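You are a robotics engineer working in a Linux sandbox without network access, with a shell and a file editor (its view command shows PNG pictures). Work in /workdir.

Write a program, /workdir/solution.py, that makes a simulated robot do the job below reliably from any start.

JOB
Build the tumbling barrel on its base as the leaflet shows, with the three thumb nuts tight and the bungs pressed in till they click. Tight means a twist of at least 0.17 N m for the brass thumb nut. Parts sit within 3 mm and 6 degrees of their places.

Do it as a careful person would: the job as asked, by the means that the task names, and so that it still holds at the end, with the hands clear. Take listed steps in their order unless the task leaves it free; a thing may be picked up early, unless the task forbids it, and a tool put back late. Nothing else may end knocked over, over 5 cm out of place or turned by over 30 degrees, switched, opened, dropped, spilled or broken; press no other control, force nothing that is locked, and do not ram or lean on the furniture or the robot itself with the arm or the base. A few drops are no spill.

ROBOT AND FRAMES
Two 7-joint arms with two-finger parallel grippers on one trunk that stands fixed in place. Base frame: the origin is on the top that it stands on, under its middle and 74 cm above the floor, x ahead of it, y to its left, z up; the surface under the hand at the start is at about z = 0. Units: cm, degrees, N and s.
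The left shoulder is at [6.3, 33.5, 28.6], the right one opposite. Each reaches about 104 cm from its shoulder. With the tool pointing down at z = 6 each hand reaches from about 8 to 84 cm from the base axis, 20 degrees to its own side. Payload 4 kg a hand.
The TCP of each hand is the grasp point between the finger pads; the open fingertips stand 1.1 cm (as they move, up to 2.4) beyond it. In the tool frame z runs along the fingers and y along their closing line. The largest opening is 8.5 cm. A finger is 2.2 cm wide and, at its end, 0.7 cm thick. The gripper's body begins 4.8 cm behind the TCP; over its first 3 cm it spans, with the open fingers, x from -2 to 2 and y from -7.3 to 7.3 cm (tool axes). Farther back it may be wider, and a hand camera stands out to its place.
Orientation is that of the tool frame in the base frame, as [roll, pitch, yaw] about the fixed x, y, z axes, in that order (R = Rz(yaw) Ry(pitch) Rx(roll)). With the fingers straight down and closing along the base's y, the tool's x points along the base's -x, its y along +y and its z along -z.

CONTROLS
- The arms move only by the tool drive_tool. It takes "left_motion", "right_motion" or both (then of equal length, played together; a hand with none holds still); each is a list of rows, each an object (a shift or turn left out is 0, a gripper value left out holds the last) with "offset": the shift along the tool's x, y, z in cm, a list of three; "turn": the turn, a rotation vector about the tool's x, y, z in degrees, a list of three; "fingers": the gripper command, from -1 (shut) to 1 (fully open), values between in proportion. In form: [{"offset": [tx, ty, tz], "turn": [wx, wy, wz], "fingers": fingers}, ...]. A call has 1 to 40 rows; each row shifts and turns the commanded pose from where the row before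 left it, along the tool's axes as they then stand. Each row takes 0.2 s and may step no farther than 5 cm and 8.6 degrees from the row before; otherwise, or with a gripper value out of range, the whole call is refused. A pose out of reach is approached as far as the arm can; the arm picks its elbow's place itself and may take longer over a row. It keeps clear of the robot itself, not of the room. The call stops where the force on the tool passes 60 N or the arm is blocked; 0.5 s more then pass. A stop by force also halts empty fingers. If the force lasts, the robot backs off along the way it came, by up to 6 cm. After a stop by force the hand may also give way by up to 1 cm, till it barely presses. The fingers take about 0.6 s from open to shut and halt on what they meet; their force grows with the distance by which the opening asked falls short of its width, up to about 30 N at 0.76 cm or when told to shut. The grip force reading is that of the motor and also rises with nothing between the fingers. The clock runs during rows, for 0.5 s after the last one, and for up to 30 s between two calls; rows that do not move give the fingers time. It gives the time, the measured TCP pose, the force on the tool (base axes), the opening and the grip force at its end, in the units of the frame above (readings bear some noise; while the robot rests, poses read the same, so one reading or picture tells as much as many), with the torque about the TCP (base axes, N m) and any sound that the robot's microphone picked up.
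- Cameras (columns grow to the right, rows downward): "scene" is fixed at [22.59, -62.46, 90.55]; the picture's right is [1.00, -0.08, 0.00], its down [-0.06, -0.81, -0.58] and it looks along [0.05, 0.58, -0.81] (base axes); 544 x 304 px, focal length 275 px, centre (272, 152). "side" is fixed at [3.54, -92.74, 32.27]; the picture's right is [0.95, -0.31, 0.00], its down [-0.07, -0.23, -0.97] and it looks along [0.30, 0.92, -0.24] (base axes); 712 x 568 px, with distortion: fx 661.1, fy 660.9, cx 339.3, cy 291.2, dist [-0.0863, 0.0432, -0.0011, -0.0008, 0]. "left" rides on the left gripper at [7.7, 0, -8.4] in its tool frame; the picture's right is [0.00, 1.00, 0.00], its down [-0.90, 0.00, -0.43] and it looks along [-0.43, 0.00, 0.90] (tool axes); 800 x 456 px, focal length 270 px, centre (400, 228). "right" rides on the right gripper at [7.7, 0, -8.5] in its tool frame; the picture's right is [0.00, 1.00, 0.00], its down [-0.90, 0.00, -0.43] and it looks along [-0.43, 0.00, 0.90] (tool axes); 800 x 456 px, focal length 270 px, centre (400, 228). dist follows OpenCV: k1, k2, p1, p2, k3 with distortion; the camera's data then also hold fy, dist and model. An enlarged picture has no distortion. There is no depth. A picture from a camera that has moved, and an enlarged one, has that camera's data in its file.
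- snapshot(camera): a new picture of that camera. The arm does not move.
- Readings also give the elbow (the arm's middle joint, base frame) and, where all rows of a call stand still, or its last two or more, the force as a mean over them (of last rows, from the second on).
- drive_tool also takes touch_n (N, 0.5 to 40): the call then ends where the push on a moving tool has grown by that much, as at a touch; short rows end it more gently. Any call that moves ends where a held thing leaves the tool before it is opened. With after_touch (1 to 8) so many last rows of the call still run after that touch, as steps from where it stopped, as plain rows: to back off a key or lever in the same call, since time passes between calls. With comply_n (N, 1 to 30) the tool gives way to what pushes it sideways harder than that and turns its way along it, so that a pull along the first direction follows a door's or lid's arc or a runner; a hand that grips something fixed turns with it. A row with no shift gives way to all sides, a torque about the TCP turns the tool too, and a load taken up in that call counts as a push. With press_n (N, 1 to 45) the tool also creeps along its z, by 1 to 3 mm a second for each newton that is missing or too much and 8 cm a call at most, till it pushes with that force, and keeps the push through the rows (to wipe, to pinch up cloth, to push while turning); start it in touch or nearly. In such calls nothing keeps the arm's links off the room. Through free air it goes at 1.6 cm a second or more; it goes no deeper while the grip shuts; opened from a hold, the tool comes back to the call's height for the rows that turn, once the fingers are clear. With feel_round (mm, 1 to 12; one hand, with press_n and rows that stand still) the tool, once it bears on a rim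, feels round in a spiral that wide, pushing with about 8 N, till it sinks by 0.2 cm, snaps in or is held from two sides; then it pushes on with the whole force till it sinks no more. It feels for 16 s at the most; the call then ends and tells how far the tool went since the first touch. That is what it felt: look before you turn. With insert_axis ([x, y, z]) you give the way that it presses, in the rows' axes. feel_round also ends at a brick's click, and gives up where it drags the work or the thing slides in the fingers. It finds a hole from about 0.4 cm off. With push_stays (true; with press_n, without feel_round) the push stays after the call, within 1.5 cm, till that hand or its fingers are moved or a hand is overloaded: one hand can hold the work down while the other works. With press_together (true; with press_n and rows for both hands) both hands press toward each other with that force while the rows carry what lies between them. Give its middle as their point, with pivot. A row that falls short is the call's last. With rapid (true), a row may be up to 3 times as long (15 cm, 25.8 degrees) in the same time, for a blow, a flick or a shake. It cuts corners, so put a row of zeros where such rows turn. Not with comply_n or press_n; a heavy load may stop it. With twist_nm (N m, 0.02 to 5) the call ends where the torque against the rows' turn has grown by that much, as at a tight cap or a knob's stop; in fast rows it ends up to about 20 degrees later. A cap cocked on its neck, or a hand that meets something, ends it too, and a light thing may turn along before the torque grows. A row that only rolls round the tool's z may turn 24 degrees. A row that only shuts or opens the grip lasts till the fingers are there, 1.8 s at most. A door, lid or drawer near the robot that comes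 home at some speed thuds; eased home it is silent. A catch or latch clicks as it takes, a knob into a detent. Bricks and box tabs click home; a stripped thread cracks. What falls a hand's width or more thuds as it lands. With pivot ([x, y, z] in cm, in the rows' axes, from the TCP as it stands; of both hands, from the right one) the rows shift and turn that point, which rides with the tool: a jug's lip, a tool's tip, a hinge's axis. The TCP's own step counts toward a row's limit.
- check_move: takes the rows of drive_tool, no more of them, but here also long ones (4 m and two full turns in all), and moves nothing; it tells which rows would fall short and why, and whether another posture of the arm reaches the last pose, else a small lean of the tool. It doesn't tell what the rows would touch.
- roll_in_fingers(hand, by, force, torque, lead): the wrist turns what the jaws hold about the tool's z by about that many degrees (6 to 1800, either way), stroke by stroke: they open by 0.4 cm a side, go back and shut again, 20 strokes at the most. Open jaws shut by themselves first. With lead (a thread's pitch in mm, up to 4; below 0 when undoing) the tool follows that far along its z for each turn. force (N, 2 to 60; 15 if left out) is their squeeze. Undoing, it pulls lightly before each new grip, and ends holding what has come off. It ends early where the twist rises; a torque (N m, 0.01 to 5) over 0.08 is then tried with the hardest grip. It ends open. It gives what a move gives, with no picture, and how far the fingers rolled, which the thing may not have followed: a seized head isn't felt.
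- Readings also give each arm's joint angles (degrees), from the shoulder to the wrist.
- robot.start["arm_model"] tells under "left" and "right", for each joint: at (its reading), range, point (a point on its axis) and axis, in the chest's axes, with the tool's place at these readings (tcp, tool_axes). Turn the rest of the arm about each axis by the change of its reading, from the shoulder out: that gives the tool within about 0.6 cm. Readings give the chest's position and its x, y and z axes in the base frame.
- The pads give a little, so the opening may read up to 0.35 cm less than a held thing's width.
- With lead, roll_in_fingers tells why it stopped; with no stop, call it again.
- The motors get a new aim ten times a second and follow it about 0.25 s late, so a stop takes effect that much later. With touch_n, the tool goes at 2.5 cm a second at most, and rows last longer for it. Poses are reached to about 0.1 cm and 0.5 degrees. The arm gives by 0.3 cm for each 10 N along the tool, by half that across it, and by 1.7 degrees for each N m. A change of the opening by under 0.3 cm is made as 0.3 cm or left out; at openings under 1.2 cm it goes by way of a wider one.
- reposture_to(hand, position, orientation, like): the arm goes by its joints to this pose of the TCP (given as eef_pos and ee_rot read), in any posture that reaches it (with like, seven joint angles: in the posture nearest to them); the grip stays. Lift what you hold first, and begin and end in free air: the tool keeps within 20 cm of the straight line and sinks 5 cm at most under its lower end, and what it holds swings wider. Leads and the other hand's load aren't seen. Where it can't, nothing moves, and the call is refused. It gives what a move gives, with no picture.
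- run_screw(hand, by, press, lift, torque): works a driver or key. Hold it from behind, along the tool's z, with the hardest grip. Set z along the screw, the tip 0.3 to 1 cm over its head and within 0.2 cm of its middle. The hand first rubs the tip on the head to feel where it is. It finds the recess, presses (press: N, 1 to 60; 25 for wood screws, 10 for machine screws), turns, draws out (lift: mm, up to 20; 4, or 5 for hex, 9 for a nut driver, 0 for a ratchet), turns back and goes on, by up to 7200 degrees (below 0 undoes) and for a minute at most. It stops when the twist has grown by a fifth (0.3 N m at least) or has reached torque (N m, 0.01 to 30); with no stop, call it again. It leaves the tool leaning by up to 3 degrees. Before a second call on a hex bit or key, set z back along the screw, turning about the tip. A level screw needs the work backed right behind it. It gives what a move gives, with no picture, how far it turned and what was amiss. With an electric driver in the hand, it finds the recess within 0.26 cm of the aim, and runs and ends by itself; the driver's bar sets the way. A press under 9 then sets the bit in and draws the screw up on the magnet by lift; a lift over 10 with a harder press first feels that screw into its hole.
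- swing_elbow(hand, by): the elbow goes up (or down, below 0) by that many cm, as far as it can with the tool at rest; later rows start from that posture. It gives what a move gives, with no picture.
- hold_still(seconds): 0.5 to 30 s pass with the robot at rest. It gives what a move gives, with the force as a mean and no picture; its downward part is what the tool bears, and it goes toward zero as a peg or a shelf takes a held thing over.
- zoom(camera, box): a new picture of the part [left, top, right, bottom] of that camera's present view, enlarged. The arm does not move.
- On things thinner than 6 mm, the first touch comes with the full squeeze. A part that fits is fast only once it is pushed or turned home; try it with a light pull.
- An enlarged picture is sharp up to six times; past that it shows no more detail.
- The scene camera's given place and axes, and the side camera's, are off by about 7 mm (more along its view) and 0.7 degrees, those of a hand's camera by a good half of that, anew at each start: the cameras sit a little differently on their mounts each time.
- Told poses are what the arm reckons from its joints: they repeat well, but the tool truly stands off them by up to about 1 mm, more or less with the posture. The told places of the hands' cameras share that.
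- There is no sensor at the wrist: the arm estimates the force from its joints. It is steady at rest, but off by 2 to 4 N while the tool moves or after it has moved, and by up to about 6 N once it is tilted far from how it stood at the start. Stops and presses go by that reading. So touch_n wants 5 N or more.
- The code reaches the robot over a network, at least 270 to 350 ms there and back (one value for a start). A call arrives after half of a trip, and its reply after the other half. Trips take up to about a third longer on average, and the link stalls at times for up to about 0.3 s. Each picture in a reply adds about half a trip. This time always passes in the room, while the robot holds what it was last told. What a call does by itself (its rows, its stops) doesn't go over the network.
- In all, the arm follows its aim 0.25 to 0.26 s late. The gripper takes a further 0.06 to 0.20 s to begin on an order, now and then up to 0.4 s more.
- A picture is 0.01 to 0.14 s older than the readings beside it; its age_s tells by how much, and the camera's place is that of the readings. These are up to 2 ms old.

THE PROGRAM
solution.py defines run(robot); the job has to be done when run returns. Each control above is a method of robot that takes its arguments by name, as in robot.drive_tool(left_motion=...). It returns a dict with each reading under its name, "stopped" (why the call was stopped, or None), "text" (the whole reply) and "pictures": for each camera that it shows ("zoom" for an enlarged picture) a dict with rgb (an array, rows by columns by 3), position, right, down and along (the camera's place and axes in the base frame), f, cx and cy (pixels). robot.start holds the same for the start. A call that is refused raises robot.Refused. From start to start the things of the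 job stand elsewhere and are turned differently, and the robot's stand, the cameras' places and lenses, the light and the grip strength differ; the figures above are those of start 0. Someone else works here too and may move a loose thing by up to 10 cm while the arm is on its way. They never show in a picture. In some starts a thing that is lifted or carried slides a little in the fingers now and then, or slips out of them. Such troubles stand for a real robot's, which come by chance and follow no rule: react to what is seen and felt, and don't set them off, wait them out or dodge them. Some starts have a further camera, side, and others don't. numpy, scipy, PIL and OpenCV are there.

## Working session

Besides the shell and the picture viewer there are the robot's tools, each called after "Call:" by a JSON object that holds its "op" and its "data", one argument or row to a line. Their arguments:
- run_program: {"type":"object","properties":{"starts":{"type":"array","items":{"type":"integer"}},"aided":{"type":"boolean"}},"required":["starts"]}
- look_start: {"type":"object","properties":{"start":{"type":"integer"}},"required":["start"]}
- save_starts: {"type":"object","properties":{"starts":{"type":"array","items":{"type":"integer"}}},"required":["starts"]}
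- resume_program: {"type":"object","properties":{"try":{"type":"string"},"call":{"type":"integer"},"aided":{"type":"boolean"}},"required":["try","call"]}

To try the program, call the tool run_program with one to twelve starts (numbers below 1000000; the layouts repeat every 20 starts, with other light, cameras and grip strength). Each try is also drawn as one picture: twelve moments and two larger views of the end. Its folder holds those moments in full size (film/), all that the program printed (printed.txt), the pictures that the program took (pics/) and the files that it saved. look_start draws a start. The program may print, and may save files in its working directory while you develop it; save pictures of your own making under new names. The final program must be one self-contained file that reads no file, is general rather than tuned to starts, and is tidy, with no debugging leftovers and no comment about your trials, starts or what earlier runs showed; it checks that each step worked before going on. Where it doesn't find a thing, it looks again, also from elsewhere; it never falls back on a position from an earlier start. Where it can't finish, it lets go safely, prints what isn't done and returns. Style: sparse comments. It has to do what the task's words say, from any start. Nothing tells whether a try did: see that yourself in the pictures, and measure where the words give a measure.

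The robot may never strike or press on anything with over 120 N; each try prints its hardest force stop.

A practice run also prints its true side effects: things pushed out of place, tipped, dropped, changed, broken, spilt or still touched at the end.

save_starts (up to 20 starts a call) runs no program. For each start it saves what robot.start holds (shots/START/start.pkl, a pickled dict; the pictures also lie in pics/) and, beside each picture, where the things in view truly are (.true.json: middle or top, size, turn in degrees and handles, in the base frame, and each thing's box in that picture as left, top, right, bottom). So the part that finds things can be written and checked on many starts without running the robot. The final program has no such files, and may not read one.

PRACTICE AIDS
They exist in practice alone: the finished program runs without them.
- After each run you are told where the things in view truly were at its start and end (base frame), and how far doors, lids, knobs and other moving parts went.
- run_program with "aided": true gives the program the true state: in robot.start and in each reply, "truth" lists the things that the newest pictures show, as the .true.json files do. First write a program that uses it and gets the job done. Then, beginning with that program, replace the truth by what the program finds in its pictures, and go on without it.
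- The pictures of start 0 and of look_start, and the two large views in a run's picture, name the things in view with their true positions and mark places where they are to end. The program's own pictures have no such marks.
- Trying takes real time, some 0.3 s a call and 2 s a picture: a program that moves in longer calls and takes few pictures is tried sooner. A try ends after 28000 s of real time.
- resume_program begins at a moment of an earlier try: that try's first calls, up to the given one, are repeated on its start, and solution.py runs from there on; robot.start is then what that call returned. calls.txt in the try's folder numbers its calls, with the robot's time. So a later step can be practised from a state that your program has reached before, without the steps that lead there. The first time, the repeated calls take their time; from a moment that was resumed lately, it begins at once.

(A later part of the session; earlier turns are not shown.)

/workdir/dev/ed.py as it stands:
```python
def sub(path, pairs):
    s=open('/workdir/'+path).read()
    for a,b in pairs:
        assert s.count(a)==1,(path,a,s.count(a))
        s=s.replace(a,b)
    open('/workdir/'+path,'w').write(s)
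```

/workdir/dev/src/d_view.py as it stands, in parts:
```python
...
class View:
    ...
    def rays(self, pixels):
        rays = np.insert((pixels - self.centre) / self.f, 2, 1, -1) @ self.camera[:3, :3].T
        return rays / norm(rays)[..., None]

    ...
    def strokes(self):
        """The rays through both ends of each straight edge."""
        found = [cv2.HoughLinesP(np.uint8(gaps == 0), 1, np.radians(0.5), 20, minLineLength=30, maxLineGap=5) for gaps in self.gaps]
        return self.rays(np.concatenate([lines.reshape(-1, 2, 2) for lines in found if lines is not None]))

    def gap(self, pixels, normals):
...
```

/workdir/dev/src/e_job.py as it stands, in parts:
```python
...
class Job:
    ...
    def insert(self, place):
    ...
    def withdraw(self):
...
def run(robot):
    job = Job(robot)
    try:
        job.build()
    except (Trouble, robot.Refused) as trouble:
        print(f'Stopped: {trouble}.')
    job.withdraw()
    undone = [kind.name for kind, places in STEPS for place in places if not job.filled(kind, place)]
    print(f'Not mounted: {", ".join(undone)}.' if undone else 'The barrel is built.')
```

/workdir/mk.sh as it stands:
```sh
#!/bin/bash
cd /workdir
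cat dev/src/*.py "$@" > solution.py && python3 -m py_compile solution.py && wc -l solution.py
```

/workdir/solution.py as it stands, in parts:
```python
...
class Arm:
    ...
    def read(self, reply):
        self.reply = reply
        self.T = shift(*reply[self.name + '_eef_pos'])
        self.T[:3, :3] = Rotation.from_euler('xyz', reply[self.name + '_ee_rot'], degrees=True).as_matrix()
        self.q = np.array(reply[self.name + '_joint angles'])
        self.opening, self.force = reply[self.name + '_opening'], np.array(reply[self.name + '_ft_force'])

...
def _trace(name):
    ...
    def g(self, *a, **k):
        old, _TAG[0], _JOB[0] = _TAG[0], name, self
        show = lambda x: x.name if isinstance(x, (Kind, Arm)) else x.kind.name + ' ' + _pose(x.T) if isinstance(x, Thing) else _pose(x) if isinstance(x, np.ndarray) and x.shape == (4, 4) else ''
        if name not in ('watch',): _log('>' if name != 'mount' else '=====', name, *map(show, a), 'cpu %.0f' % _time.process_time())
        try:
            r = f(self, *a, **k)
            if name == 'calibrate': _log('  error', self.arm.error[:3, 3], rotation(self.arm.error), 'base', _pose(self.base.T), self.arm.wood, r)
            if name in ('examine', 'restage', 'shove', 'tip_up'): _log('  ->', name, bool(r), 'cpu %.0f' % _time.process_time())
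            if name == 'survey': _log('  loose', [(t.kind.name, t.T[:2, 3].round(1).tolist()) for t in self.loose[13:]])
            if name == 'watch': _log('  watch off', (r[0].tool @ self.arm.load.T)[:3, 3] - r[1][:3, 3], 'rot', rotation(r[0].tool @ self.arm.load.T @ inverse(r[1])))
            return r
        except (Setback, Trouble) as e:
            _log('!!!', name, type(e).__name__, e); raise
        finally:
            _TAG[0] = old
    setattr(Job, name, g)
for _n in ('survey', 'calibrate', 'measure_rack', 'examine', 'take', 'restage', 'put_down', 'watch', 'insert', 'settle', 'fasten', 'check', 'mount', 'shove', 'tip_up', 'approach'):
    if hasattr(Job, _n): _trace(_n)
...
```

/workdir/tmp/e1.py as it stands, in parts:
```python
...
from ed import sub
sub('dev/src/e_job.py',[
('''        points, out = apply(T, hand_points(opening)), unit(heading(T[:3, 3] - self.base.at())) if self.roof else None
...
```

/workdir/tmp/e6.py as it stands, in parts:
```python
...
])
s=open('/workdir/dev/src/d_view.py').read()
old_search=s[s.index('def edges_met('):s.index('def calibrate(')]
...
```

Call:
{"op": "run_program", "data": {
  "starts": [240,241,244,250,251,252,253,254,255,258,262,269],
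  "aided": true
}}

```text
start 240: the program ran to its end; ended at 1828 s after 583 calls; force stops 0; side effects: none; picture: runs/052_start240/film.png
truly, at the start (base frame, cm): wooden stave middle [21.5, 18.0, 5.6], turned -90.0 degrees; wooden stave middle [25.5, 18.0, 5.6], turned -90.0 degrees; wooden stave middle [29.5, 18.0, 5.6], turned -90.0 degrees; wooden stave middle [33.5, 18.0, 5.6], turned -90.0 degrees; wooden stave middle [37.5, 18.0, 5.6], turned -90.0 degrees; wooden stave middle [41.5, 18.0, 5.6], turned -90.0 degrees; blue vane middle [21.5, 27.5, 5.5], turned -90.0 degrees; blue vane middle [26.0, 27.5, 5.5], turned -90.0 degrees; blue vane middle [30.5, 27.5, 5.5], turned -90.0 degrees; six-sided axle middle [39.0, 27.5, 7.6], turned -90.0 degrees; spacer tube middle [24.5, 34.4, 5.6], turned -90.0 degrees; spacer tube middle [31.5, 34.4, 5.6], turned -90.0 degrees; spacer tube middle [38.5, 34.4, 5.6], turned -90.0 degrees; green end plate middle [23.4, -25.3, 1.9], turned -86.0 degrees; brass thumb nut middle [54.3, -25.1, 0.8], turned 86.0 degrees; orange bung middle [43.5, -43.7, 1.2], turned 137.0 degrees
truly, at the end (base frame, cm): wooden stave middle [34.3, -4.9, 5.8], turned -150.0 degrees; wooden stave middle [28.6, -4.9, 5.8], turned 149.0 degrees; wooden stave middle [25.9, -0.1, 5.8], turned 89.0 degrees; wooden stave middle [28.8, 4.8, 5.8], turned 30.0 degrees; wooden stave middle [34.3, 4.7, 5.8], turned -31.0 degrees; wooden stave middle [37.1, -0.1, 5.8], turned -90.0 degrees; blue vane middle [31.5, -3.3, 5.7], turned -91.0 degrees; blue vane middle [34.3, 1.5, 5.7], turned 29.0 degrees; blue vane middle [28.7, 1.5, 5.7], turned -31.0 degrees; six-sided axle middle [31.5, -0.1, 7.8], turned 180.0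 degrees; spacer tube middle [31.6, 8.4, 5.8], turned -16.0 degrees; spacer tube middle [38.8, -4.4, 5.8], turned -121.0 degrees; spacer tube middle [24.1, -4.2, 5.8], turned 119.0 degrees; green end plate middle [31.5, -0.2, 11.9], turned 30.0 degrees; brass thumb nut middle [38.8, -4.4, 12.4], turned 102.0 degrees; orange bung middle [28.4, -2.0, 12.1], turned 99.0 degrees
plate: it has moved
The barrel is built.

start 241: the program ran to its end; ended at 1688 s after 554 calls; force stops 0; side effects: none; picture: runs/052_start241/film.png
truly, at the start (base frame, cm): wooden stave middle [26.5, -12.0, 5.6], turned -90.0 degrees; wooden stave middle [30.5, -12.0, 5.6], turned -90.0 degrees; wooden stave middle [34.5, -12.0, 5.6], turned -90.0 degrees; wooden stave middle [38.5, -12.0, 5.6], turned -90.0 degrees; wooden stave middle [42.5, -12.0, 5.6], turned -90.0 degrees; wooden stave middle [46.5, -12.0, 5.6], turned -90.0 degrees; blue vane middle [26.5, -2.5, 5.5], turned -90.0 degrees; blue vane middle [31.0, -2.5, 5.5], turned -90.0 degrees; blue vane middle [35.5, -2.5, 5.5], turned -90.0 degrees; six-sided axle middle [44.0, -2.5, 7.6], turned -90.0 degrees; spacer tube middle [29.5, 4.4, 5.6], turned -90.0 degrees; spacer tube middle [36.5, 4.4, 5.6], turned -90.0 degrees; spacer tube middle [43.5, 4.4, 5.6], turned -90.0 degrees; green end plate middle [22.4, -56.4, 1.9], turned -65.0 degrees; brass thumb nut middle [39.7, -68.5, 0.8], turned 93.0 degrees; orange bung middle [61.4, -57.0, 1.2], turned 146.0 degrees
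truly, at the end (base frame, cm): wooden stave middle [39.2, -35.2, 5.8], turned -151.0 degrees; wooden stave middle [33.6, -35.0, 5.8], turned 149.0 degrees; wooden stave middle [31.0, -30.1, 5.8], turned 89.0 degrees; wooden stave middle [33.9, -25.3, 5.8], turned 29.0 degrees; wooden stave middle [39.5, -25.5, 5.8], turned -31.0 degrees; wooden stave middle [42.2, -30.4, 5.8], turned -91.0 degrees; blue vane middle [36.5, -33.5, 5.7], turned 89.0 degrees; blue vane middle [33.8, -28.6, 5.7], turned 149.0 degrees; blue vane middle [39.4, -28.7, 5.7], turned -151.0 degrees; six-sided axle middle [36.6, -30.2, 7.8], turned -121.0 degrees; spacer tube middle [43.8, -34.7, 5.8], turned 178.0 degrees; spacer tube middle [29.1, -34.3, 5.8], turned -106.0 degrees; spacer tube middle [36.7, -21.7, 5.8], turned -46.0 degrees; green end plate middle [36.6, -30.2, 11.9], turned -92.0 degrees; brass thumb nut middle [29.1, -34.3, 12.4], turned -106.0 degrees; orange bung middle [39.6, -32.1, 12.1], turned -173.0 degrees
plate: it has moved
The barrel is built.

start 244: the program ran to its end; ended at 1723 s after 556 calls; force stops 0; side effects: none; picture: runs/052_start244/film.png
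truly, at the start (base frame, cm): wooden stave middle [21.5, -7.0, 5.6], turned -90.0 degrees; wooden stave middle [25.5, -7.0, 5.6], turned -90.0 degrees; wooden stave middle [29.5, -7.0, 5.6], turned -90.0 degrees; wooden stave middle [33.5, -7.0, 5.6], turned -90.0 degrees; wooden stave middle [37.5, -7.0, 5.6], turned -90.0 degrees; wooden stave middle [41.5, -7.0, 5.6], turned -90.0 degrees; blue vane middle [21.5, 2.5, 5.5], turned -90.0 degrees; blue vane middle [26.0, 2.5, 5.5], turned -90.0 degrees; blue vane middle [30.5, 2.5, 5.5], turned -90.0 degrees; six-sided axle middle [39.0, 2.5, 7.6], turned -90.0 degrees; spacer tube middle [24.5, 9.4, 5.6], turned -90.0 degrees; spacer tube middle [31.5, 9.4, 5.6], turned -90.0 degrees; spacer tube middle [38.5, 9.4, 5.6], turned -90.0 degrees; green end plate middle [16.9, -52.2, 1.9], turned 20.0 degrees; brass thumb nut middle [32.9, -58.7, 0.8], turned 126.0 degrees; orange bung middle [60.2, -65.8, 1.2], turned 62.0 degrees
truly, at the end (base frame, cm): wooden stave middle [34.2, -29.9, 5.8], turned -151.0 degrees; wooden stave middle [28.6, -29.8, 5.8], turned 149.0 degrees; wooden stave middle [26.0, -24.9, 5.8], turned 89.0 degrees; wooden stave middle [28.9, -20.2, 5.8], turned 29.0 degrees; wooden stave middle [34.5, -20.3, 5.8], turned -31.0 degrees; wooden stave middle [37.1, -25.2, 5.8], turned -91.0 degrees; blue vane middle [31.5, -28.3, 5.7], turned 88.0 degrees; blue vane middle [28.8, -23.4, 5.7], turned -31.0 degrees; blue vane middle [34.3, -23.5, 5.7], turned 29.0 degrees; six-sided axle middle [31.5, -25.0, 7.8], turned -121.0 degrees; spacer tube middle [38.8, -29.5, 5.8], turned 178.0 degrees; spacer tube middle [24.1, -29.2, 5.8], turned -171.0 degrees; spacer tube middle [31.7, -16.6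, 5.8], turned -46.0 degrees; green end plate middle [31.6, -25.1, 11.9], turned 149.0 degrees; brass thumb nut middle [38.8, -29.5, 12.4], turned -134.0 degrees; orange bung middle [31.6, -21.5, 12.1], turned -114.0 degrees
The barrel is built.

start 250: the program ran to its end; ended at 1909 s after 609 calls; force stops 0; side effects: none; picture: runs/052_start250/film.png
truly, at the start (base frame, cm): wooden stave middle [26.5, 13.0, 5.6], turned -90.0 degrees; wooden stave middle [30.5, 13.0, 5.6], turned -90.0 degrees; wooden stave middle [34.5, 13.0, 5.6], turned -90.0 degrees; wooden stave middle [38.5, 13.0, 5.6], turned -90.0 degrees; wooden stave middle [42.5, 13.0, 5.6], turned -90.0 degrees; wooden stave middle [46.5, 13.0, 5.6], turned -90.0 degrees; blue vane middle [26.5, 22.5, 5.5], turned -90.0 degrees; blue vane middle [31.0, 22.5, 5.5], turned -90.0 degrees; blue vane middle [35.5, 22.5, 5.5], turned -90.0 degrees; six-sided axle middle [44.0, 22.5, 7.6], turned -90.0 degrees; spacer tube middle [29.5, 29.4, 5.6], turned -90.0 degrees; spacer tube middle [36.5, 29.4, 5.6], turned -90.0 degrees; spacer tube middle [43.5, 29.4, 5.6], turned -90.0 degrees; green end plate middle [30.9, -27.3, 1.9], turned -5.0 degrees; brass thumb nut middle [56.4, -32.4, 0.8], turned -137.0 degrees; orange bung middle [32.9, -54.3, 1.2], turned -130.0 degrees
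truly, at the end (base frame, cm): wooden stave middle [39.2, -9.9, 5.8], turned -150.0 degrees; wooden stave middle [33.6, -9.9, 5.8], turned 150.0 degrees; wooden stave middle [30.9, -5.0, 5.8], turned 90.0 degrees; wooden stave middle [33.7, -0.2, 5.8], turned 30.0 degrees; wooden stave middle [39.3, -0.2, 5.8], turned -30.0 degrees; wooden stave middle [42.1, -5.1, 5.8], turned -90.0 degrees; blue vane middle [39.3, -3.5, 5.7], turned 30.0 degrees; blue vane middle [36.5, -8.3, 5.7], turned -90.0 degrees; blue vane middle [33.7, -3.4, 5.7], turned -30.0 degrees; six-sided axle middle [36.5, -5.0, 7.8], turned -180.0 degrees; spacer tube middle [29.1, -9.2, 5.8], turned -151.0 degrees; spacer tube middle [36.5, 3.4, 5.8], turned -45.0 degrees; spacer tube middle [43.8, -9.4, 5.8], turned -33.0 degrees; green end plate middle [36.6, -5.0, 11.9], turned 30.0 degrees; brass thumb nut middle [36.5, 3.5, 12.4], turned 36.0 degrees; orange bung middle [39.7, -6.8, 12.1], turned -114.0 degrees
stave: it slipped out of the fingers
tube: it slipped out of the fingers
The barrel is built.

start 251: the program ran to its end; ended at 1713 s after 559 calls; force stops 0; side effects: none; picture: runs/052_start251/film.png
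truly, at the start (base frame, cm): wooden stave middle [26.5, 18.0, 5.6], turned -90.0 degrees; wooden stave middle [30.5, 18.0, 5.6], turned -90.0 degrees; wooden stave middle [34.5, 18.0, 5.6], turned -90.0 degrees; wooden stave middle [38.5, 18.0, 5.6], turned -90.0 degrees; wooden stave middle [42.5, 18.0, 5.6], turned -90.0 degrees; wooden stave middle [46.5, 18.0, 5.6], turned -90.0 degrees; blue vane middle [26.5, 27.5, 5.5], turned -90.0 degrees; blue vane middle [31.0, 27.5, 5.5], turned -90.0 degrees; blue vane middle [35.5, 27.5, 5.5], turned -90.0 degrees; six-sided axle middle [44.0, 27.5, 7.6], turned -90.0 degrees; spacer tube middle [29.5, 34.4, 5.6], turned -90.0 degrees; spacer tube middle [36.5, 34.4, 5.6], turned -90.0 degrees; spacer tube middle [43.5, 34.4, 5.6], turned -90.0 degrees; green end plate middle [23.5, -25.3, 1.9], turned -1.0 degrees; brass thumb nut middle [41.3, -19.4, 0.8], turned 118.0 degrees; orange bung middle [27.2, -40.0, 1.2], turned 149.0 degrees
truly, at the end (base frame, cm): wooden stave middle [39.2, -5.0, 5.8], turned -149.0 degrees; wooden stave middle [33.7, -5.1, 5.8], turned 151.0 degrees; wooden stave middle [30.7, -0.2, 5.8], turned 91.0 degrees; wooden stave middle [33.5, 4.6, 5.8], turned 30.0 degrees; wooden stave middle [39.1, 4.7, 5.8], turned -29.0 degrees; wooden stave middle [41.9, -0.1, 5.8], turned -89.0 degrees; blue vane middle [39.1, 1.4, 5.7], turned 31.0 degrees; blue vane middle [36.4, -3.4, 5.7], turned -89.0 degrees; blue vane middle [33.6, 1.4, 5.7], turned -29.0 degrees; six-sided axle middle [36.4, -0.2, 7.8], turned -179.0 degrees; spacer tube middle [29.0, -4.5, 5.8], turned 135.0 degrees; spacer tube middle [43.8, -4.3, 5.8], turned -120.0 degrees; spacer tube middle [36.3, 8.4, 5.8],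 turned -180.0 degrees; green end plate middle [36.3, -0.3, 11.9], turned 31.0 degrees; brass thumb nut middle [43.8, -4.4, 12.4], turned -130.0 degrees; orange bung middle [33.2, -2.1, 12.1], turned -154.0 degrees
The barrel is built.

start 252: the program ran to its end; ended at 1696 s after 544 calls; force stops 0; side effects: none; picture: runs/052_start252/film.png
truly, at the start (base frame, cm): wooden stave middle [26.5, 8.0, 5.6], turned -90.0 degrees; wooden stave middle [30.5, 8.0, 5.6], turned -90.0 degrees; wooden stave middle [34.5, 8.0, 5.6], turned -90.0 degrees; wooden stave middle [38.5, 8.0, 5.6], turned -90.0 degrees; wooden stave middle [42.5, 8.0, 5.6], turned -90.0 degrees; wooden stave middle [46.5, 8.0, 5.6], turned -90.0 degrees; blue vane middle [26.5, 17.5, 5.5], turned -90.0 degrees; blue vane middle [31.0, 17.5, 5.5], turned -90.0 degrees; blue vane middle [35.5, 17.5, 5.5], turned -90.0 degrees; six-sided axle middle [44.0, 17.5, 7.6], turned -90.0 degrees; spacer tube middle [29.5, 24.4, 5.6], turned -90.0 degrees; spacer tube middle [36.5, 24.4, 5.6], turned -90.0 degrees; spacer tube middle [43.5, 24.4, 5.6], turned -90.0 degrees; green end plate middle [26.1, -37.1, 1.9], turned 79.0 degrees; brass thumb nut middle [20.1, -13.3, 0.8], turned 63.0 degrees; orange bung middle [47.2, -34.3, 1.6], turned -156.0 degrees
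truly, at the end (base frame, cm): wooden stave middle [39.3, -14.8, 5.8], turned -150.0 degrees; wooden stave middle [33.6, -14.8, 5.8], turned 150.0 degrees; wooden stave middle [30.9, -10.0, 5.8], turned 90.0 degrees; wooden stave middle [33.6, -5.1, 5.8], turned 30.0 degrees; wooden stave middle [39.2, -5.1, 5.8], turned -30.0 degrees; wooden stave middle [42.1, -9.9, 5.8], turned -90.0 degrees; blue vane middle [36.5, -13.2, 5.7], turned -90.0 degrees; blue vane middle [33.6, -8.4, 5.7], turned -30.0 degrees; blue vane middle [39.2, -8.4, 5.7], turned 30.0 degrees; six-sided axle middle [36.5, -10.0, 7.8], turned 180.0 degrees; spacer tube middle [43.8, -14.3, 5.8], turned -30.0 degrees; spacer tube middle [29.1, -14.2, 5.8], turned 150.0 degrees; spacer tube middle [36.4, -1.5, 5.8], turned -165.0 degrees; green end plate middle [36.5, -10.0, 11.9], turned 30.0 degrees; brass thumb nut middle [43.8, -14.2, 12.4], turned -163.0 degrees; orange bung middle [33.4, -11.8, 12.1], turned -81.0 degrees
bung: it has moved
The barrel is built.

start 253: the program ran to its end; ended at 1594 s after 500 calls; force stops 0; side effects: none; picture: runs/052_start253/film.png
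truly, at the start (base frame, cm): wooden stave middle [26.5, 28.0, 5.6], turned -90.0 degrees; wooden stave middle [30.5, 28.0, 5.6], turned -90.0 degrees; wooden stave middle [34.5, 28.0, 5.6], turned -90.0 degrees; wooden stave middle [38.5, 28.0, 5.6], turned -90.0 degrees; wooden stave middle [42.5, 28.0, 5.6], turned -90.0 degrees; wooden stave middle [46.5, 28.0, 5.6], turned -90.0 degrees; blue vane middle [26.5, 37.5, 5.5], turned -90.0 degrees; blue vane middle [31.0, 37.5, 5.5], turned -90.0 degrees; blue vane middle [35.5, 37.5, 5.5], turned -90.0 degrees; six-sided axle middle [44.0, 37.5, 7.6], turned -90.0 degrees; spacer tube middle [29.5, 44.4, 5.6], turned -90.0 degrees; spacer tube middle [36.5, 44.4, 5.6], turned -90.0 degrees; spacer tube middle [43.5, 44.4, 5.6], turned -90.0 degrees; green end plate middle [16.7, -14.8, 1.9], turned -78.0 degrees; brass thumb nut middle [49.5, 18.8, 0.8], turned 78.0 degrees; orange bung middle [38.1, -18.0, 1.2], turned -27.0 degrees
truly, at the end (base frame, cm): wooden stave middle [42.1, 10.2, 5.8], turned -89.0 degrees; wooden stave middle [39.3, 5.3, 5.8], turned -149.0 degrees; wooden stave middle [33.8, 5.2, 5.8], turned 150.0 degrees; wooden stave middle [30.9, 10.1, 5.8], turned 90.0 degrees; wooden stave middle [33.7, 14.9, 5.8], turned 30.0 degrees; wooden stave middle [39.3, 14.9, 5.8], turned -29.0 degrees; blue vane middle [39.3, 11.7, 5.7], turned -149.0 degrees; blue vane middle [36.5, 6.8, 5.7], turned 90.0 degrees; blue vane middle [33.7, 11.7, 5.7], turned 150.0 degrees; six-sided axle middle [36.5, 10.0, 7.8], turned -119.0 degrees; spacer tube middle [43.9, 5.9, 5.8], turned -106.0 degrees; spacer tube middle [29.2, 5.8, 5.8], turned -74.0 degrees; spacer tube middle [36.4, 18.6, 5.8],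 turned 165.0 degrees; green end plate middle [36.5, 10.0, 11.9], turned -89.0 degrees; brass thumb nut middle [36.4, 18.6, 12.4], turned 33.0 degrees; orange bung middle [36.5, 13.6, 12.1], turned -149.0 degrees
The barrel is built.

start 254: the program ran to its end; ended at 1606 s after 515 calls; force stops 0; side effects: none; picture: runs/052_start254/film.png
truly, at the start (base frame, cm): wooden stave middle [26.5, -2.0, 5.6], turned -90.0 degrees; wooden stave middle [30.5, -2.0, 5.6], turned -90.0 degrees; wooden stave middle [34.5, -2.0, 5.6], turned -90.0 degrees; wooden stave middle [38.5, -2.0, 5.6], turned -90.0 degrees; wooden stave middle [42.5, -2.0, 5.6], turned -90.0 degrees; wooden stave middle [46.5, -2.0, 5.6], turned -90.0 degrees; blue vane middle [26.5, 7.5, 5.5], turned -90.0 degrees; blue vane middle [31.0, 7.5, 5.5], turned -90.0 degrees; blue vane middle [35.5, 7.5, 5.5], turned -90.0 degrees; six-sided axle middle [44.0, 7.5, 7.6], turned -90.0 degrees; spacer tube middle [29.5, 14.4, 5.6], turned -90.0 degrees; spacer tube middle [36.5, 14.4, 5.6], turned -90.0 degrees; spacer tube middle [43.5, 14.4, 5.6], turned -90.0 degrees; green end plate middle [23.9, -49.6, 1.9], turned 12.0 degrees; brass thumb nut middle [57.4, -49.0, 0.8], turned -104.0 degrees; orange bung middle [22.4, -21.6, 1.2], turned -71.0 degrees
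truly, at the end (base frame, cm): wooden stave middle [39.2, -24.9, 5.8], turned -150.0 degrees; wooden stave middle [33.6, -24.8, 5.8], turned 150.0 degrees; wooden stave middle [30.8, -19.9, 5.8], turned 90.0 degrees; wooden stave middle [33.7, -15.1, 5.8], turned 30.0 degrees; wooden stave middle [39.3, -15.1, 5.8], turned -30.0 degrees; wooden stave middle [42.1, -20.0, 5.8], turned -90.0 degrees; blue vane middle [36.5, -23.2, 5.7], turned -90.0 degrees; blue vane middle [33.7, -18.4, 5.7], turned -30.0 degrees; blue vane middle [39.3, -18.4, 5.7], turned 30.0 degrees; six-sided axle middle [36.5, -20.0, 7.8], turned -120.0 degrees; spacer tube middle [43.8, -24.3, 5.8], turned -180.0 degrees; spacer tube middle [29.1, -24.2, 5.8], turned -120.0 degrees; spacer tube middle [36.5, -11.5, 5.8], turned -91.0 degrees; green end plate middle [36.5, -20.0, 11.9], turned 30.0 degrees; brass thumb nut middle [29.1, -24.2, 12.4], turned 58.0 degrees; orange bung middle [33.3, -21.8, 12.1], turned 110.0 degrees
The barrel is built.

start 255: the program ran to its end; ended at 1696 s after 538 calls; force stops 0; side effects: none; picture: runs/052_start255/film.png
truly, at the start (base frame, cm): wooden stave middle [26.5, 8.0, 5.6], turned -90.0 degrees; wooden stave middle [30.5, 8.0, 5.6], turned -90.0 degrees; wooden stave middle [34.5, 8.0, 5.6], turned -90.0 degrees; wooden stave middle [38.5, 8.0, 5.6], turned -90.0 degrees; wooden stave middle [42.5, 8.0, 5.6], turned -90.0 degrees; wooden stave middle [46.5, 8.0, 5.6], turned -90.0 degrees; blue vane middle [26.5, 17.5, 5.5], turned -90.0 degrees; blue vane middle [31.0, 17.5, 5.5], turned -90.0 degrees; blue vane middle [35.5, 17.5, 5.5], turned -90.0 degrees; six-sided axle middle [44.0, 17.5, 7.6],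 turned -90.0 degrees; spacer tube middle [29.5, 24.4, 5.6], turned -90.0 degrees; spacer tube middle [36.5, 24.4, 5.6], turned -90.0 degrees; spacer tube middle [43.5, 24.4, 5.6], turned -90.0 degrees; green end plate middle [30.1, -32.3, 1.9], turned -89.0 degrees; brass thumb nut middle [27.2, -49.3, 0.8], turned -21.0 degrees; orange bung middle [50.3, -48.7, 1.5], turned 80.0 degrees
truly, at the end (base frame, cm): wooden stave middle [39.2, -14.7, 5.8], turned -149.0 degrees; wooden stave middle [33.5, -14.9, 5.8], turned 151.0 degrees; wooden stave middle [30.6, -10.1, 5.8], turned 91.0 degrees; wooden stave middle [33.4, -5.2, 5.8], turned 31.0 degrees; wooden stave middle [38.9, -5.1, 5.8], turned -29.0 degrees; wooden stave middle [41.9, -9.9, 5.8], turned -89.0 degrees; blue vane middle [36.3, -13.2, 5.7], turned -89.0 degrees; blue vane middle [33.5, -8.4, 5.7], turned -29.0 degrees; blue vane middle [39.0, -8.3, 5.7], turned 31.0 degrees; six-sided axle middle [36.3, -10.0, 7.8], turned -119.0 degrees; spacer tube middle [43.8, -14.1, 5.8], turned -19.0 degrees; spacer tube middle [29.0, -14.4, 5.8], turned 75.0 degrees; spacer tube middle [36.2, -1.5, 5.8], turned -89.0 degrees; green end plate middle [36.2, -10.0, 11.9], turned -89.0 degrees; brass thumb nut middle [43.7, -14.1, 12.4], turned 102.0 degrees; orange bung middle [33.2, -11.9, 12.1], turned 140.0 degrees
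The barrel is built.

start 258: the program ran to its end; ended at 1850 s after 591 calls; force stops 0; side effects: none; picture: runs/052_start258/film.png
truly, at the start (base frame, cm): wooden stave middle [21.5, -7.0, 5.6], turned -90.0 degrees; wooden stave middle [25.5, -7.0, 5.6], turned -90.0 degrees; wooden stave middle [29.5, -7.0, 5.6], turned -90.0 degrees; wooden stave middle [33.5, -7.0, 5.6], turned -90.0 degrees; wooden stave middle [37.5, -7.0, 5.6], turned -90.0 degrees; wooden stave middle [41.5, -7.0, 5.6], turned -90.0 degrees; blue vane middle [21.5, 2.5, 5.5], turned -90.0 degrees; blue vane middle [26.0, 2.5, 5.5], turned -90.0 degrees; blue vane middle [30.5, 2.5, 5.5], turned -90.0 degrees; six-sided axle middle [39.0, 2.5, 7.6], turned -90.0 degrees; spacer tube middle [24.5, 9.4, 5.6], turned -90.0 degrees; spacer tube middle [31.5, 9.4, 5.6], turned -90.0 degrees; spacer tube middle [38.5, 9.4, 5.6], turned -90.0 degrees; green end plate middle [14.6, -51.5, 1.9], turned -176.0 degrees; brass thumb nut middle [12.2, -27.9, 0.8], turned 161.0 degrees; orange bung middle [51.0, -57.4, 1.2], turned -148.0 degrees
truly, at the end (base frame, cm): wooden stave middle [33.9, -29.8, 5.8], turned -150.0 degrees; wooden stave middle [28.4, -29.7, 5.8], turned 149.0 degrees; wooden stave middle [25.7, -24.9, 5.8], turned 90.0 degrees; wooden stave middle [28.5, -20.1, 5.8], turned 30.0 degrees; wooden stave middle [34.1, -20.1, 5.8], turned -30.0 degrees; wooden stave middle [36.8, -25.0, 5.8], turned -90.0 degrees; blue vane middle [31.2, -28.1, 5.7], turned 90.0 degrees; blue vane middle [28.5, -23.3, 5.7], turned -30.0 degrees; blue vane middle [34.1, -23.3, 5.7], turned 30.0 degrees; six-sided axle middle [31.3, -24.9, 7.8], turned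 -121.0 degrees; spacer tube middle [38.6, -29.2, 5.8], turned 180.0 degrees; spacer tube middle [23.9, -29.2, 5.8], turned -121.0 degrees; spacer tube middle [31.3, -16.5, 5.8], turned -46.0 degrees; green end plate middle [31.3, -24.9, 11.9], turned -91.0 degrees; brass thumb nut middle [23.9, -29.2, 12.4], turned -76.0 degrees; orange bung middle [31.3, -21.3, 12.1], turned 33.0 degrees
bung: it has moved
The barrel is built.

start 262: the program ran to its end; ended at 1856 s after 639 calls; force stops 0; side effects: none; picture: runs/052_start262/film.png
truly, at the start (base frame, cm): wooden stave middle [21.5, -47.0, 5.6], turned -90.0 degrees; wooden stave middle [25.5, -47.0, 5.6], turned -90.0 degrees; wooden stave middle [29.5, -47.0, 5.6], turned -90.0 degrees; wooden stave middle [33.5, -47.0, 5.6], turned -90.0 degrees; wooden stave middle [37.5, -47.0, 5.6], turned -90.0 degrees; wooden stave middle [41.5, -47.0, 5.6], turned -90.0 degrees; blue vane middle [21.5, -37.5, 5.5], turned -90.0 degrees; blue vane middle [26.0, -37.5, 5.5], turned -90.0 degrees; blue vane middle [30.5, -37.5, 5.5], turned -90.0 degrees; six-sided axle middle [39.0, -37.5, 7.6], turned -90.0 degrees; spacer tube middle [24.5, -30.6, 5.6], turned -90.0 degrees; spacer tube middle [31.5, -30.6, 5.6], turned -90.0 degrees; spacer tube middle [38.5, -30.6, 5.6], turned -90.0 degrees; green end plate middle [10.8, -92.5, 1.9], turned -129.0 degrees; brass thumb nut middle [29.5, -89.3, 0.8], turned -61.0 degrees; orange bung middle [45.8, -92.9, 1.2], turned -83.0 degrees
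truly, at the end (base frame, cm): wooden stave middle [37.1, -65.0, 5.8], turned -90.0 degrees; wooden stave middle [34.4, -69.8, 5.8], turned -150.0 degrees; wooden stave middle [28.8, -69.9, 5.8], turned 150.0 degrees; wooden stave middle [26.0, -65.2, 5.8], turned 90.0 degrees; wooden stave middle [28.8, -60.2, 5.8], turned 30.0 degrees; wooden stave middle [34.4, -60.2, 5.8], turned -30.0 degrees; blue vane middle [34.3, -63.4, 5.7], turned 30.0 degrees; blue vane middle [28.8, -63.5, 5.7], turned 150.0 degrees; blue vane middle [31.6, -68.2, 5.7], turned -90.0 degrees; six-sided axle middle [31.6, -65.0, 7.8], turned -180.0 degrees; spacer tube middle [31.5, -56.6, 5.8], turned -15.0 degrees; spacer tube middle [38.9, -69.3, 5.8], turned -119.0 degrees; spacer tube middle [24.2, -69.3, 5.8], turned 120.0 degrees; green end plate middle [31.5, -65.1, 11.9], turned 151.0 degrees; brass thumb nut middle [31.5, -56.5, 12.4], turned 21.0 degrees; orange bung middle [34.6, -66.9, 12.1], turned -74.0 degrees
The barrel is built.

start 269: the program ran to its end; ended at 1698 s after 530 calls; force stops 0; side effects: none; picture: runs/052_start269/film.png
truly, at the start (base frame, cm): wooden stave middle [21.5, -7.0, 5.6], turned -90.0 degrees; wooden stave middle [25.5, -7.0, 5.6], turned -90.0 degrees; wooden stave middle [29.5, -7.0, 5.6], turned -90.0 degrees; wooden stave middle [33.5, -7.0, 5.6], turned -90.0 degrees; wooden stave middle [37.5, -7.0, 5.6], turned -90.0 degrees; wooden stave middle [41.5, -7.0, 5.6], turned -90.0 degrees; blue vane middle [21.5, 2.5, 5.5], turned -90.0 degrees; blue vane middle [26.0, 2.5, 5.5], turned -90.0 degrees; blue vane middle [30.5, 2.5, 5.5], turned -90.0 degrees; six-sided axle middle [39.0, 2.5, 7.6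], turned -90.0 degrees; spacer tube middle [24.5, 9.4, 5.6], turned -90.0 degrees; spacer tube middle [31.5, 9.4, 5.6], turned -90.0 degrees; spacer tube middle [38.5, 9.4, 5.6], turned -90.0 degrees; green end plate middle [15.6, -52.0, 1.9], turned 63.0 degrees; brass thumb nut middle [35.6, -47.7, 0.8], turned 175.0 degrees; orange bung middle [58.1, -60.5, 1.2], turned 1.0 degrees
truly, at the end (base frame, cm): wooden stave middle [33.8, -30.0, 5.8], turned -153.0 degrees; wooden stave middle [28.1, -29.8, 5.8], turned 147.0 degrees; wooden stave middle [25.5, -24.8, 5.8], turned 87.0 degrees; wooden stave middle [28.6, -20.0, 5.8], turned 27.0 degrees; wooden stave middle [34.2, -20.4, 5.8], turned -33.0 degrees; wooden stave middle [36.7, -25.3, 5.8], turned -93.0 degrees; blue vane middle [28.5, -23.3, 5.7], turned -33.0 degrees; blue vane middle [34.0, -23.6, 5.7], turned 27.0 degrees; six-sided axle middle [31.1, -25.0, 7.8], turned -123.0 degrees; spacer tube middle [38.2, -29.6, 5.8], turned -168.0 degrees; spacer tube middle [23.6, -28.8, 5.8], turned -122.0 degrees; spacer tube middle [31.6, -16.6, 5.8], turned -49.0 degrees; green end plate middle [31.2, -25.0, 11.9], turned 147.0 degrees; brass thumb nut middle [38.3, -29.7, 12.4], turned -48.0 degrees; orange bung middle [31.3, -21.4, 12.1], turned 101.0 degrees; brass thumb nut middle [31.6, -16.5, 12.4], turned -174.0 degrees
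The barrel is built.
```

```bash
cd /workdir; python3 dev/rep.py 'runs/052*' 2>&1 | tail -40; echo; for r in runs/052*; do echo -n "$r: "; awk '/===== mount bung/{f=1} f' $r/log.txt | grep "press_n': 30" | awk '{s=($0~/snap/)?"S":"-"; k=($0~/feel_round/)?"f":"p"; printf "%s%s ", k, s} END{print ""}'; done
```

```text
runs/052_start240: pS pS pS 
runs/052_start241: pS pS pS 
runs/052_start244: pS pS pS 
runs/052_start250: pS pS pS 
runs/052_start251: pS pS pS 
runs/052_start252: pS pS pS 
runs/052_start253: pS pS pS 
runs/052_start254: pS pS pS 
runs/052_start255: pS pS pS 
runs/052_start258: pS pS pS 
runs/052_start262: pS pS pS 
runs/052_start269: pS pS pS 
```

```bash
cd /workdir; cat dev/rep.py | head -30; for r in runs/052*; do echo "$r: $(grep -c '^!!!' $r/log.txt) setbacks; $(grep '^!!!' $r/log.txt | cut -c5-60 | sort | uniq -c | tr '\n' ';')"; done; echo; grep -h "fit .* check bung" runs/052*/log.txt | sed 's/  */ /g' | cut -c1-170 | awk '{print $5, $0}' | sort -n | head -8; echo; for r in runs/052*; do echo -n "$r: "; grep "roll_" $r/log.txt | awk '{s=($0~/rose to the torque/)?"T":"-"; match($0,/.by.: [0-9]+/); printf "%s%s ", substr($0,RSTART+6,RLENGTH-6), s} END{print ""}'; done
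```

```text
"""rep.py runglob: one line for each mount with a setback"""
import sys,glob,re
for run in sorted(glob.glob('/workdir/runs/'+sys.argv[1])):
    try: L=open(run+'/log.txt').read().split('===== mount ')
    except FileNotFoundError: continue
    print('##',run.split('/')[-1],open(run+'/printed.txt').read().strip().split('\n')[-1][:110])
    for i,m in enumerate(L[1:]):
        if '!!!' not in m and 'search' not in m: continue
        calls=re.findall(r'^  #(\d+)',m,re.M); ev=[]
        for l in m.split('\n'):
            if l.startswith('DROPPED'): e='DROP'
            elif l.startswith('!!!') and not l.startswith(('!!! mount','!!! restage')): e='!'+' '.join(l.split()[3:]).replace('it slipped out of the fingers','slip').replace('the ','').replace('it ','')
            elif l.startswith('> search'): e='S'
            elif l.startswith('> take'): w=re.search(r'take (\w+) (\[.*?\]) yaw \S+ lean (\S+)',l); e='T(%s%s,%.0f)'%('' if m.startswith(w[1]) else w[1],re.sub(r'\s+',',',re.sub(r'\.\d*','',w[2]).strip('[ ]')),float(w[3]))
            elif l.startswith('  -> examine False'): e='x'
            elif l.startswith('  -> restage False'): e='noplan'
            elif l.startswith('> put_down'): e='P'
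            elif l.startswith('GAVE UP'): e='GAVE-UP:'+l[8:70]
            else: continue
            if ev and ev[-1][0]==e: ev[-1][1]+=1
            else: ev.append([e,1])
        s=' '.join(e+('*%d'%n if n>1 else '') for e,n in ev)
        print(' ',i,m.split()[0],calls[0] if calls else '',calls[-1] if calls else '',s if len(s)<330 else s[:220]+' ... '+s[-110:])
runs/052_start240: 1 setbacks;       1 take Setback it has moved;
runs/052_start241: 1 setbacks;       1 take Setback it has moved;
runs/052_start244: 0 setbacks; 
runs/052_start250: 2 setbacks;       2 insert Setback it slipped out of the fingers;
runs/052_start251: 0 setbacks; 
runs/052_start252: 1 setbacks;       1 take Setback it has moved;
runs/052_start253: 0 setbacks; 
runs/052_start254: 0 setbacks; 
runs/052_start255: 0 setbacks; 
runs/052_start258: 1 setbacks;       1 take Setback it has moved;
runs/052_start262: 0 setbacks; 
runs/052_start269: 0 setbacks; 

0.63  fit [485] check bung 0.63 [ 33.57 -21.7 10.9 ] yaw -120.6 lean 0.0 moved [ 0.04 -0.04 0. ] ERR [ 0.27 0.1 -0.02] tilt 0
0.64  fit [540] check bung 0.64 [ 39.7 -11.88 10.91] yaw -30.4 lean 0.0 moved [ 0.03 -0.01 0.01] 
0.64  fit [587] check bung 0.64 [ 34.47 -26.69 10.91] yaw -30.9 lean 0.0 moved [0.01 0. 0.01] 
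0.66  fit [511] check bung 0.66 [ 39.74 -21.75 10.9 ] yaw -165.4 lean 0.0 moved [0.03 0. 0. ] 
0.66  fit [534] check bung 0.66 [ 39.44 -11.76 10.9 ] yaw -29.5 lean 0.0 moved [ 0. 0.04 -0. ] 
0.66  fit [635] check bung 0.66 [ 34.69 -66.87 10.9 ] yaw -29.7 lean 0.0 moved [0. 0.03 0. ] ERR [ 0.09 0.03 -0.02] tilt 0
0.67  fit [469] check bung 0.67 [33.48 8.16 10.9 ] yaw -59.9 lean 0.0 moved [ 0.02 -0.05 -0. ] 
0.67  fit [496] check bung 0.67 [39.72 8.25 10.9 ] yaw -14.8 lean 0.0 moved [0. 0.04 0. ] 

runs/052_start240: 300- 900- 900- 900T 60T 300- 900- 900- 900T 60T 300- 900- 900- 900T 60- 900T 60T 
runs/052_start241: 300- 900- 900- 900T 60T 300- 900- 900- 900T 60T 300- 900- 900- 900T 60T 
runs/052_start244: 300- 900- 900- 900T 60T 300- 900- 900- 900T 60T 300- 900- 900- 900T 60T 
runs/052_start250: 300- 900- 900- 900T 60T 300- 900- 900- 900T 60T 300- 900- 900- 900T 60T 
runs/052_start251: 300- 900- 900- 900T 60T 300- 900- 900- 900T 60T 300- 900- 900- 900T 60T 
runs/052_start252: 300- 900- 900- 900T 60T 300- 900- 900- 900T 60T 300- 900- 900- 900T 60T 
runs/052_start253: 300- 900- 900- 900T 60- 900T 60T 300- 900- 900- 900T 60T 300- 900- 900- 900T 60T 
runs/052_start254: 300- 900- 900- 900T 60T 300- 900- 900- 900T 60T 300- 900- 900- 900T 60T 
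runs/052_start255: 300- 900- 900- 900T 60T 300- 900- 900- 900T 60T 300- 900- 900- 900T 60T 
runs/052_start258: 300- 900- 900- 900T 60T 300- 900- 900- 900T 60T 300- 900- 900- 900T 60T 
runs/052_start262: 300- 900- 900- 900T 60T 300- 900- 900- 900T 60- 900T 60T 300- 900- 900- 900T 60T 
runs/052_start269: 300- 900- 900- 900T 60- 900T 60T 300- 900- 900- 900T 60T 300- 900- 900- 900T 60T 
```

View /workdir/runs/052_start250/film.png

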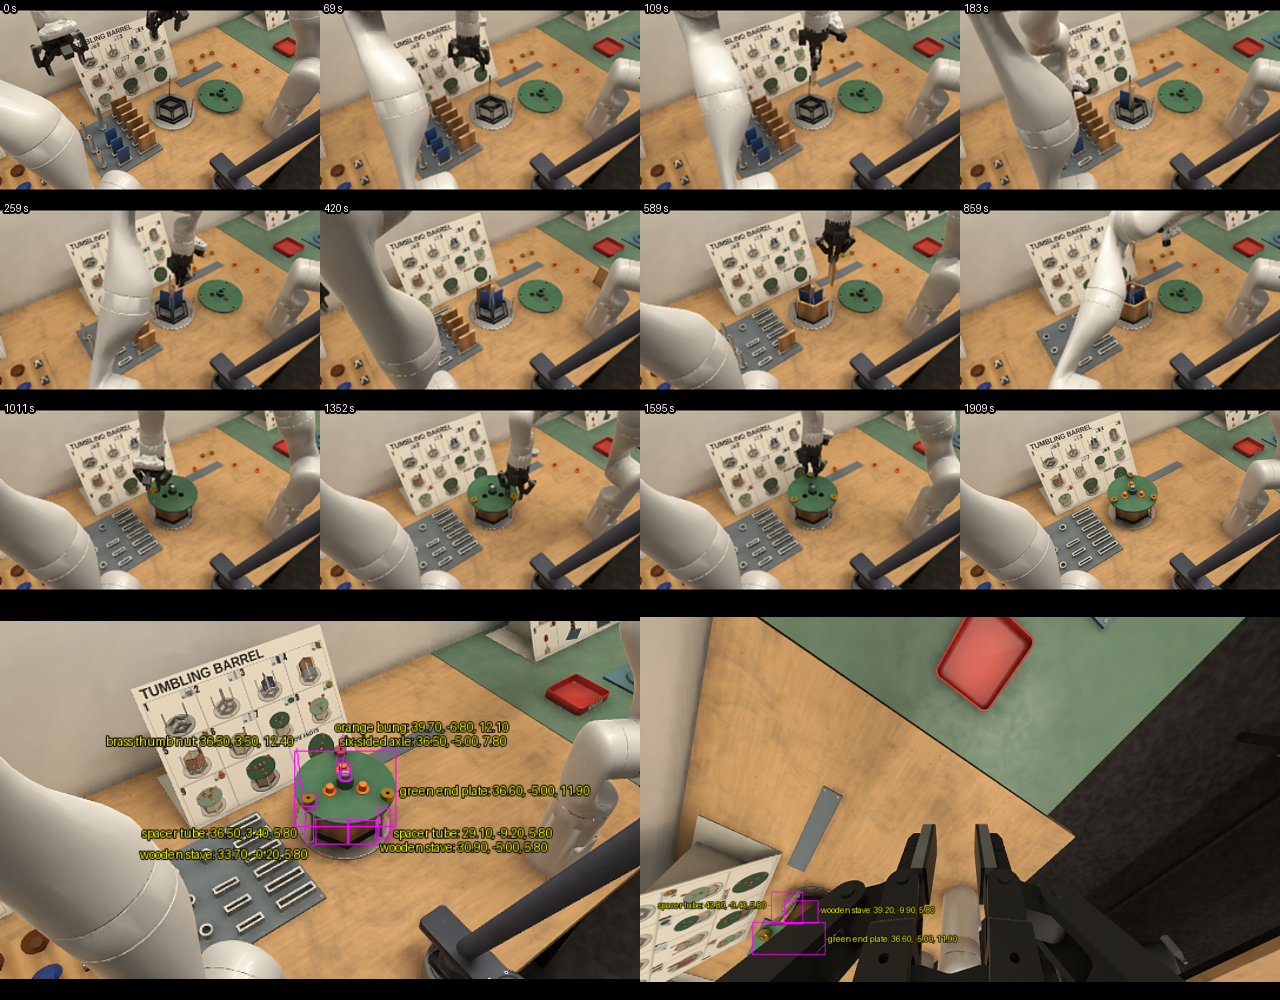

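```bash
cd /workdir; mkdir -p bak/src10 && cp dev/src/* bak/src10/; python3 -m pyflakes --version 2>&1 | head -1; python3 -m pycodestyle --version 2>&1 | head -1
cat > tmp/e.py <<'EOF'
import sys; sys.path.insert(0,'dev')
from ed import sub
sub('dev/src/d_view.py',[
('''        return self.rays(np.concatenate([lines.reshape(-1, 2, 2) for lines in found if lines is not None]))
''','''        return self.rays(np.reshape([line for lines in found if lines is not None for line in lines], (-1, 2, 2)))
'''),
])
sub('dev/src/e_job.py',[
('''    job.withdraw()
''','''    finally:
        with suppress(robot.Refused):
            job.withdraw()
'''),
])
EOF
python3 tmp/e.py; ./mk.sh; awk '{print length}' solution.py | sort -n | tail -3; grep -n "#" solution.py | grep -v "# ---"; python3 - <<'EOF'
import ast,re
src=open('/workdir/solution.py').read(); t=ast.parse(src)
names=[n.name for n in ast.walk(t) if isinstance(n,(ast.FunctionDef,ast.ClassDef))]
names+=[a.asname or a.name for n in ast.walk(t) if isinstance(n,(ast.Import,ast.ImportFrom)) for a in n.names]
names+=[x.id for n in t.body if isinstance(n,ast.Assign) for tg in n.targets for x in ast.walk(tg) if isinstance(x,ast.Name)]
print([n for n in set(names) if len(re.findall(r'\b%s\b'%re.escape(n),src))<2])
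print([n.attr for n in ast.walk(t) if isinstance(n,ast.Attribute) and isinstance(n.ctx,ast.Store) and len(re.findall(r'\.%s\b'%n.attr,src))<2])
print(re.findall(r'open\(|pickle|truth|time\.|print\(.*',src))
EOF
cat dev/data.py | head -50
```

```text
python3.13: No module named pyflakes
python3.13: No module named pycodestyle
1800 solution.py
139
142
147
533:# Where the parts stand in the rack, and where they go on the base.
571:    # Across a finger: z, half its breadth, its inner and its outer side.
1217:        # The flanks of upright metal mirror the bench.
[]
['low']
["print(f'{kind.name}: {setback}')", 'print(setback)', "print(f'Stopped: {trouble}.')", 'print(f\'Not mounted: {", ".join(undone)}.\' if undone else \'The barrel is built.\')']
import pickle,glob,sys,numpy as np,cv2
sys.path.insert(0,'/workdir')
np.set_printoptions(suppress=True,precision=2,linewidth=200)
def recs(run):
    out=[]
    with open(glob.glob('/workdir/runs/'+run)[0]+'/views.pkl','rb') as f:
        while True:
            try: d=pickle.load(f)
            except EOFError: break
            d['rgb']=cv2.imdecode(d['png'],1)[:,:,::-1].copy(); out.append(d)
    return out
def module(*names):
    import types
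    src=''.join(open(f).read() for f in sorted(glob.glob('/workdir/dev/src/*.py')))
    open('/workdir/tmp/_mod.py','w').write(src)
    m=types.ModuleType('m'); exec(compile(src,'/workdir/tmp/_mod.py','exec'),m.__dict__); return m
class Rb: pass
def arms(S,n=0):
    r=Rb(); r.start=pickle.load(open(f'/workdir/shots/{n%20}/start.pkl','rb'))
    return {h:S.Arm(r,h) for h in ('left','right')}
def view(S,A,d):
    a=A[d['hand']]; a.opening=d['opening']; v=S.View(a,d); v.rec=d; return v
def grid(ims,cols,out,scale=1):
    ims=[cv2.resize(np.clip(i,0,255).astype(np.uint8),None,fx=scale,fy=scale,interpolation=cv2.INTER_AREA if scale<1 else cv2.INTER_CUBIC) for i in ims]
    h=max(i.shape[0] for i in ims); w=max(i.shape[1] for i in ims)
    M=np.zeros(((len(ims)+cols-1)//cols*h,cols*w,3),np.uint8)
    for k,i in enumerate(ims): M[k//cols*h:k//cols*h+i.shape[0],k%cols*w:k%cols*w+i.shape[1]]=i if i.ndim==3 else i[...,None]
    cv2.imwrite('/workdir/tmp/'+out,M[:,:,::-1])
LAY={0:(0,0),1:(5,-30),2:(0,-65),3:(0,-10),4:(0,-25),5:(5,0),6:(5,-10),7:(5,-20),8:(0,-10),9:(0,-25),10:(5,-5),11:(5,0),12:(5,-10),13:(5,10),14:(5,-20),15:(5,-10),16:(-5,-10),17:(5,-10),18:(0,-25),19:(5,-10)}
def trueB(n): return np.array([31.5+LAY[n%20][0],LAY[n%20][1],0.])
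def draw(v,things,others=(),col=(0,255,0),im=None):
    im=np.clip(v.rgb,0,255).astype(np.uint8).copy() if im is None else im
    for t in things:
        p,d=v.outline(t,[o for o in others if o is not t])
        for x,y in v.project(p@t.T[:3,:3].T+t.T[:3,3]): cv2.circle(im,(int(x*16),int(y*16)),20,col,-1,cv2.LINE_AA,4)
    return im
def kinds(S): return {k.name:k for k in vars(S).values() if isinstance(k,S.Kind)}
def things(S,l):
    K=kinds(S); K['mast']=K['shoulder']=K['column']; K['fittings']=K['strip']; return [S.Thing(K[n],T) for n,T in l]
def job_at(S,n,rec):
    r=Rb(); r.start=pickle.load(open(f'/workdir/shots/{n%20}/start.pkl','rb')); J=S.Job(r)
    for k in ('fixed','built','loose'): setattr(J,k,things(S,rec['world'][k]))
    J.base=J.built[0]; J.rack=next(t for t in J.fixed if t.kind is S.RACK); J.station=J.rack.T@S.shift(y=-18); J.arm=next(a for a in J.arms if a.name==rec['hand'])
    J.able=[a for a in J.arms if S.apart(J.base.T,S.shift(*a.shoulder))<74]
    J.arm.T=J.arm.aim=rec['T']; J.arm.error=rec['error']; J.arm.wood=rec['wood']; J.arm.opening=rec['opening']; J.arm.q=J.arm.joints(rec['T'])
    return J
def fits(run):
    out=[]
    with open(glob.glob('/workdir/runs/'+run)[0]+'/fits.pkl','rb') as f:
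        while True:
```

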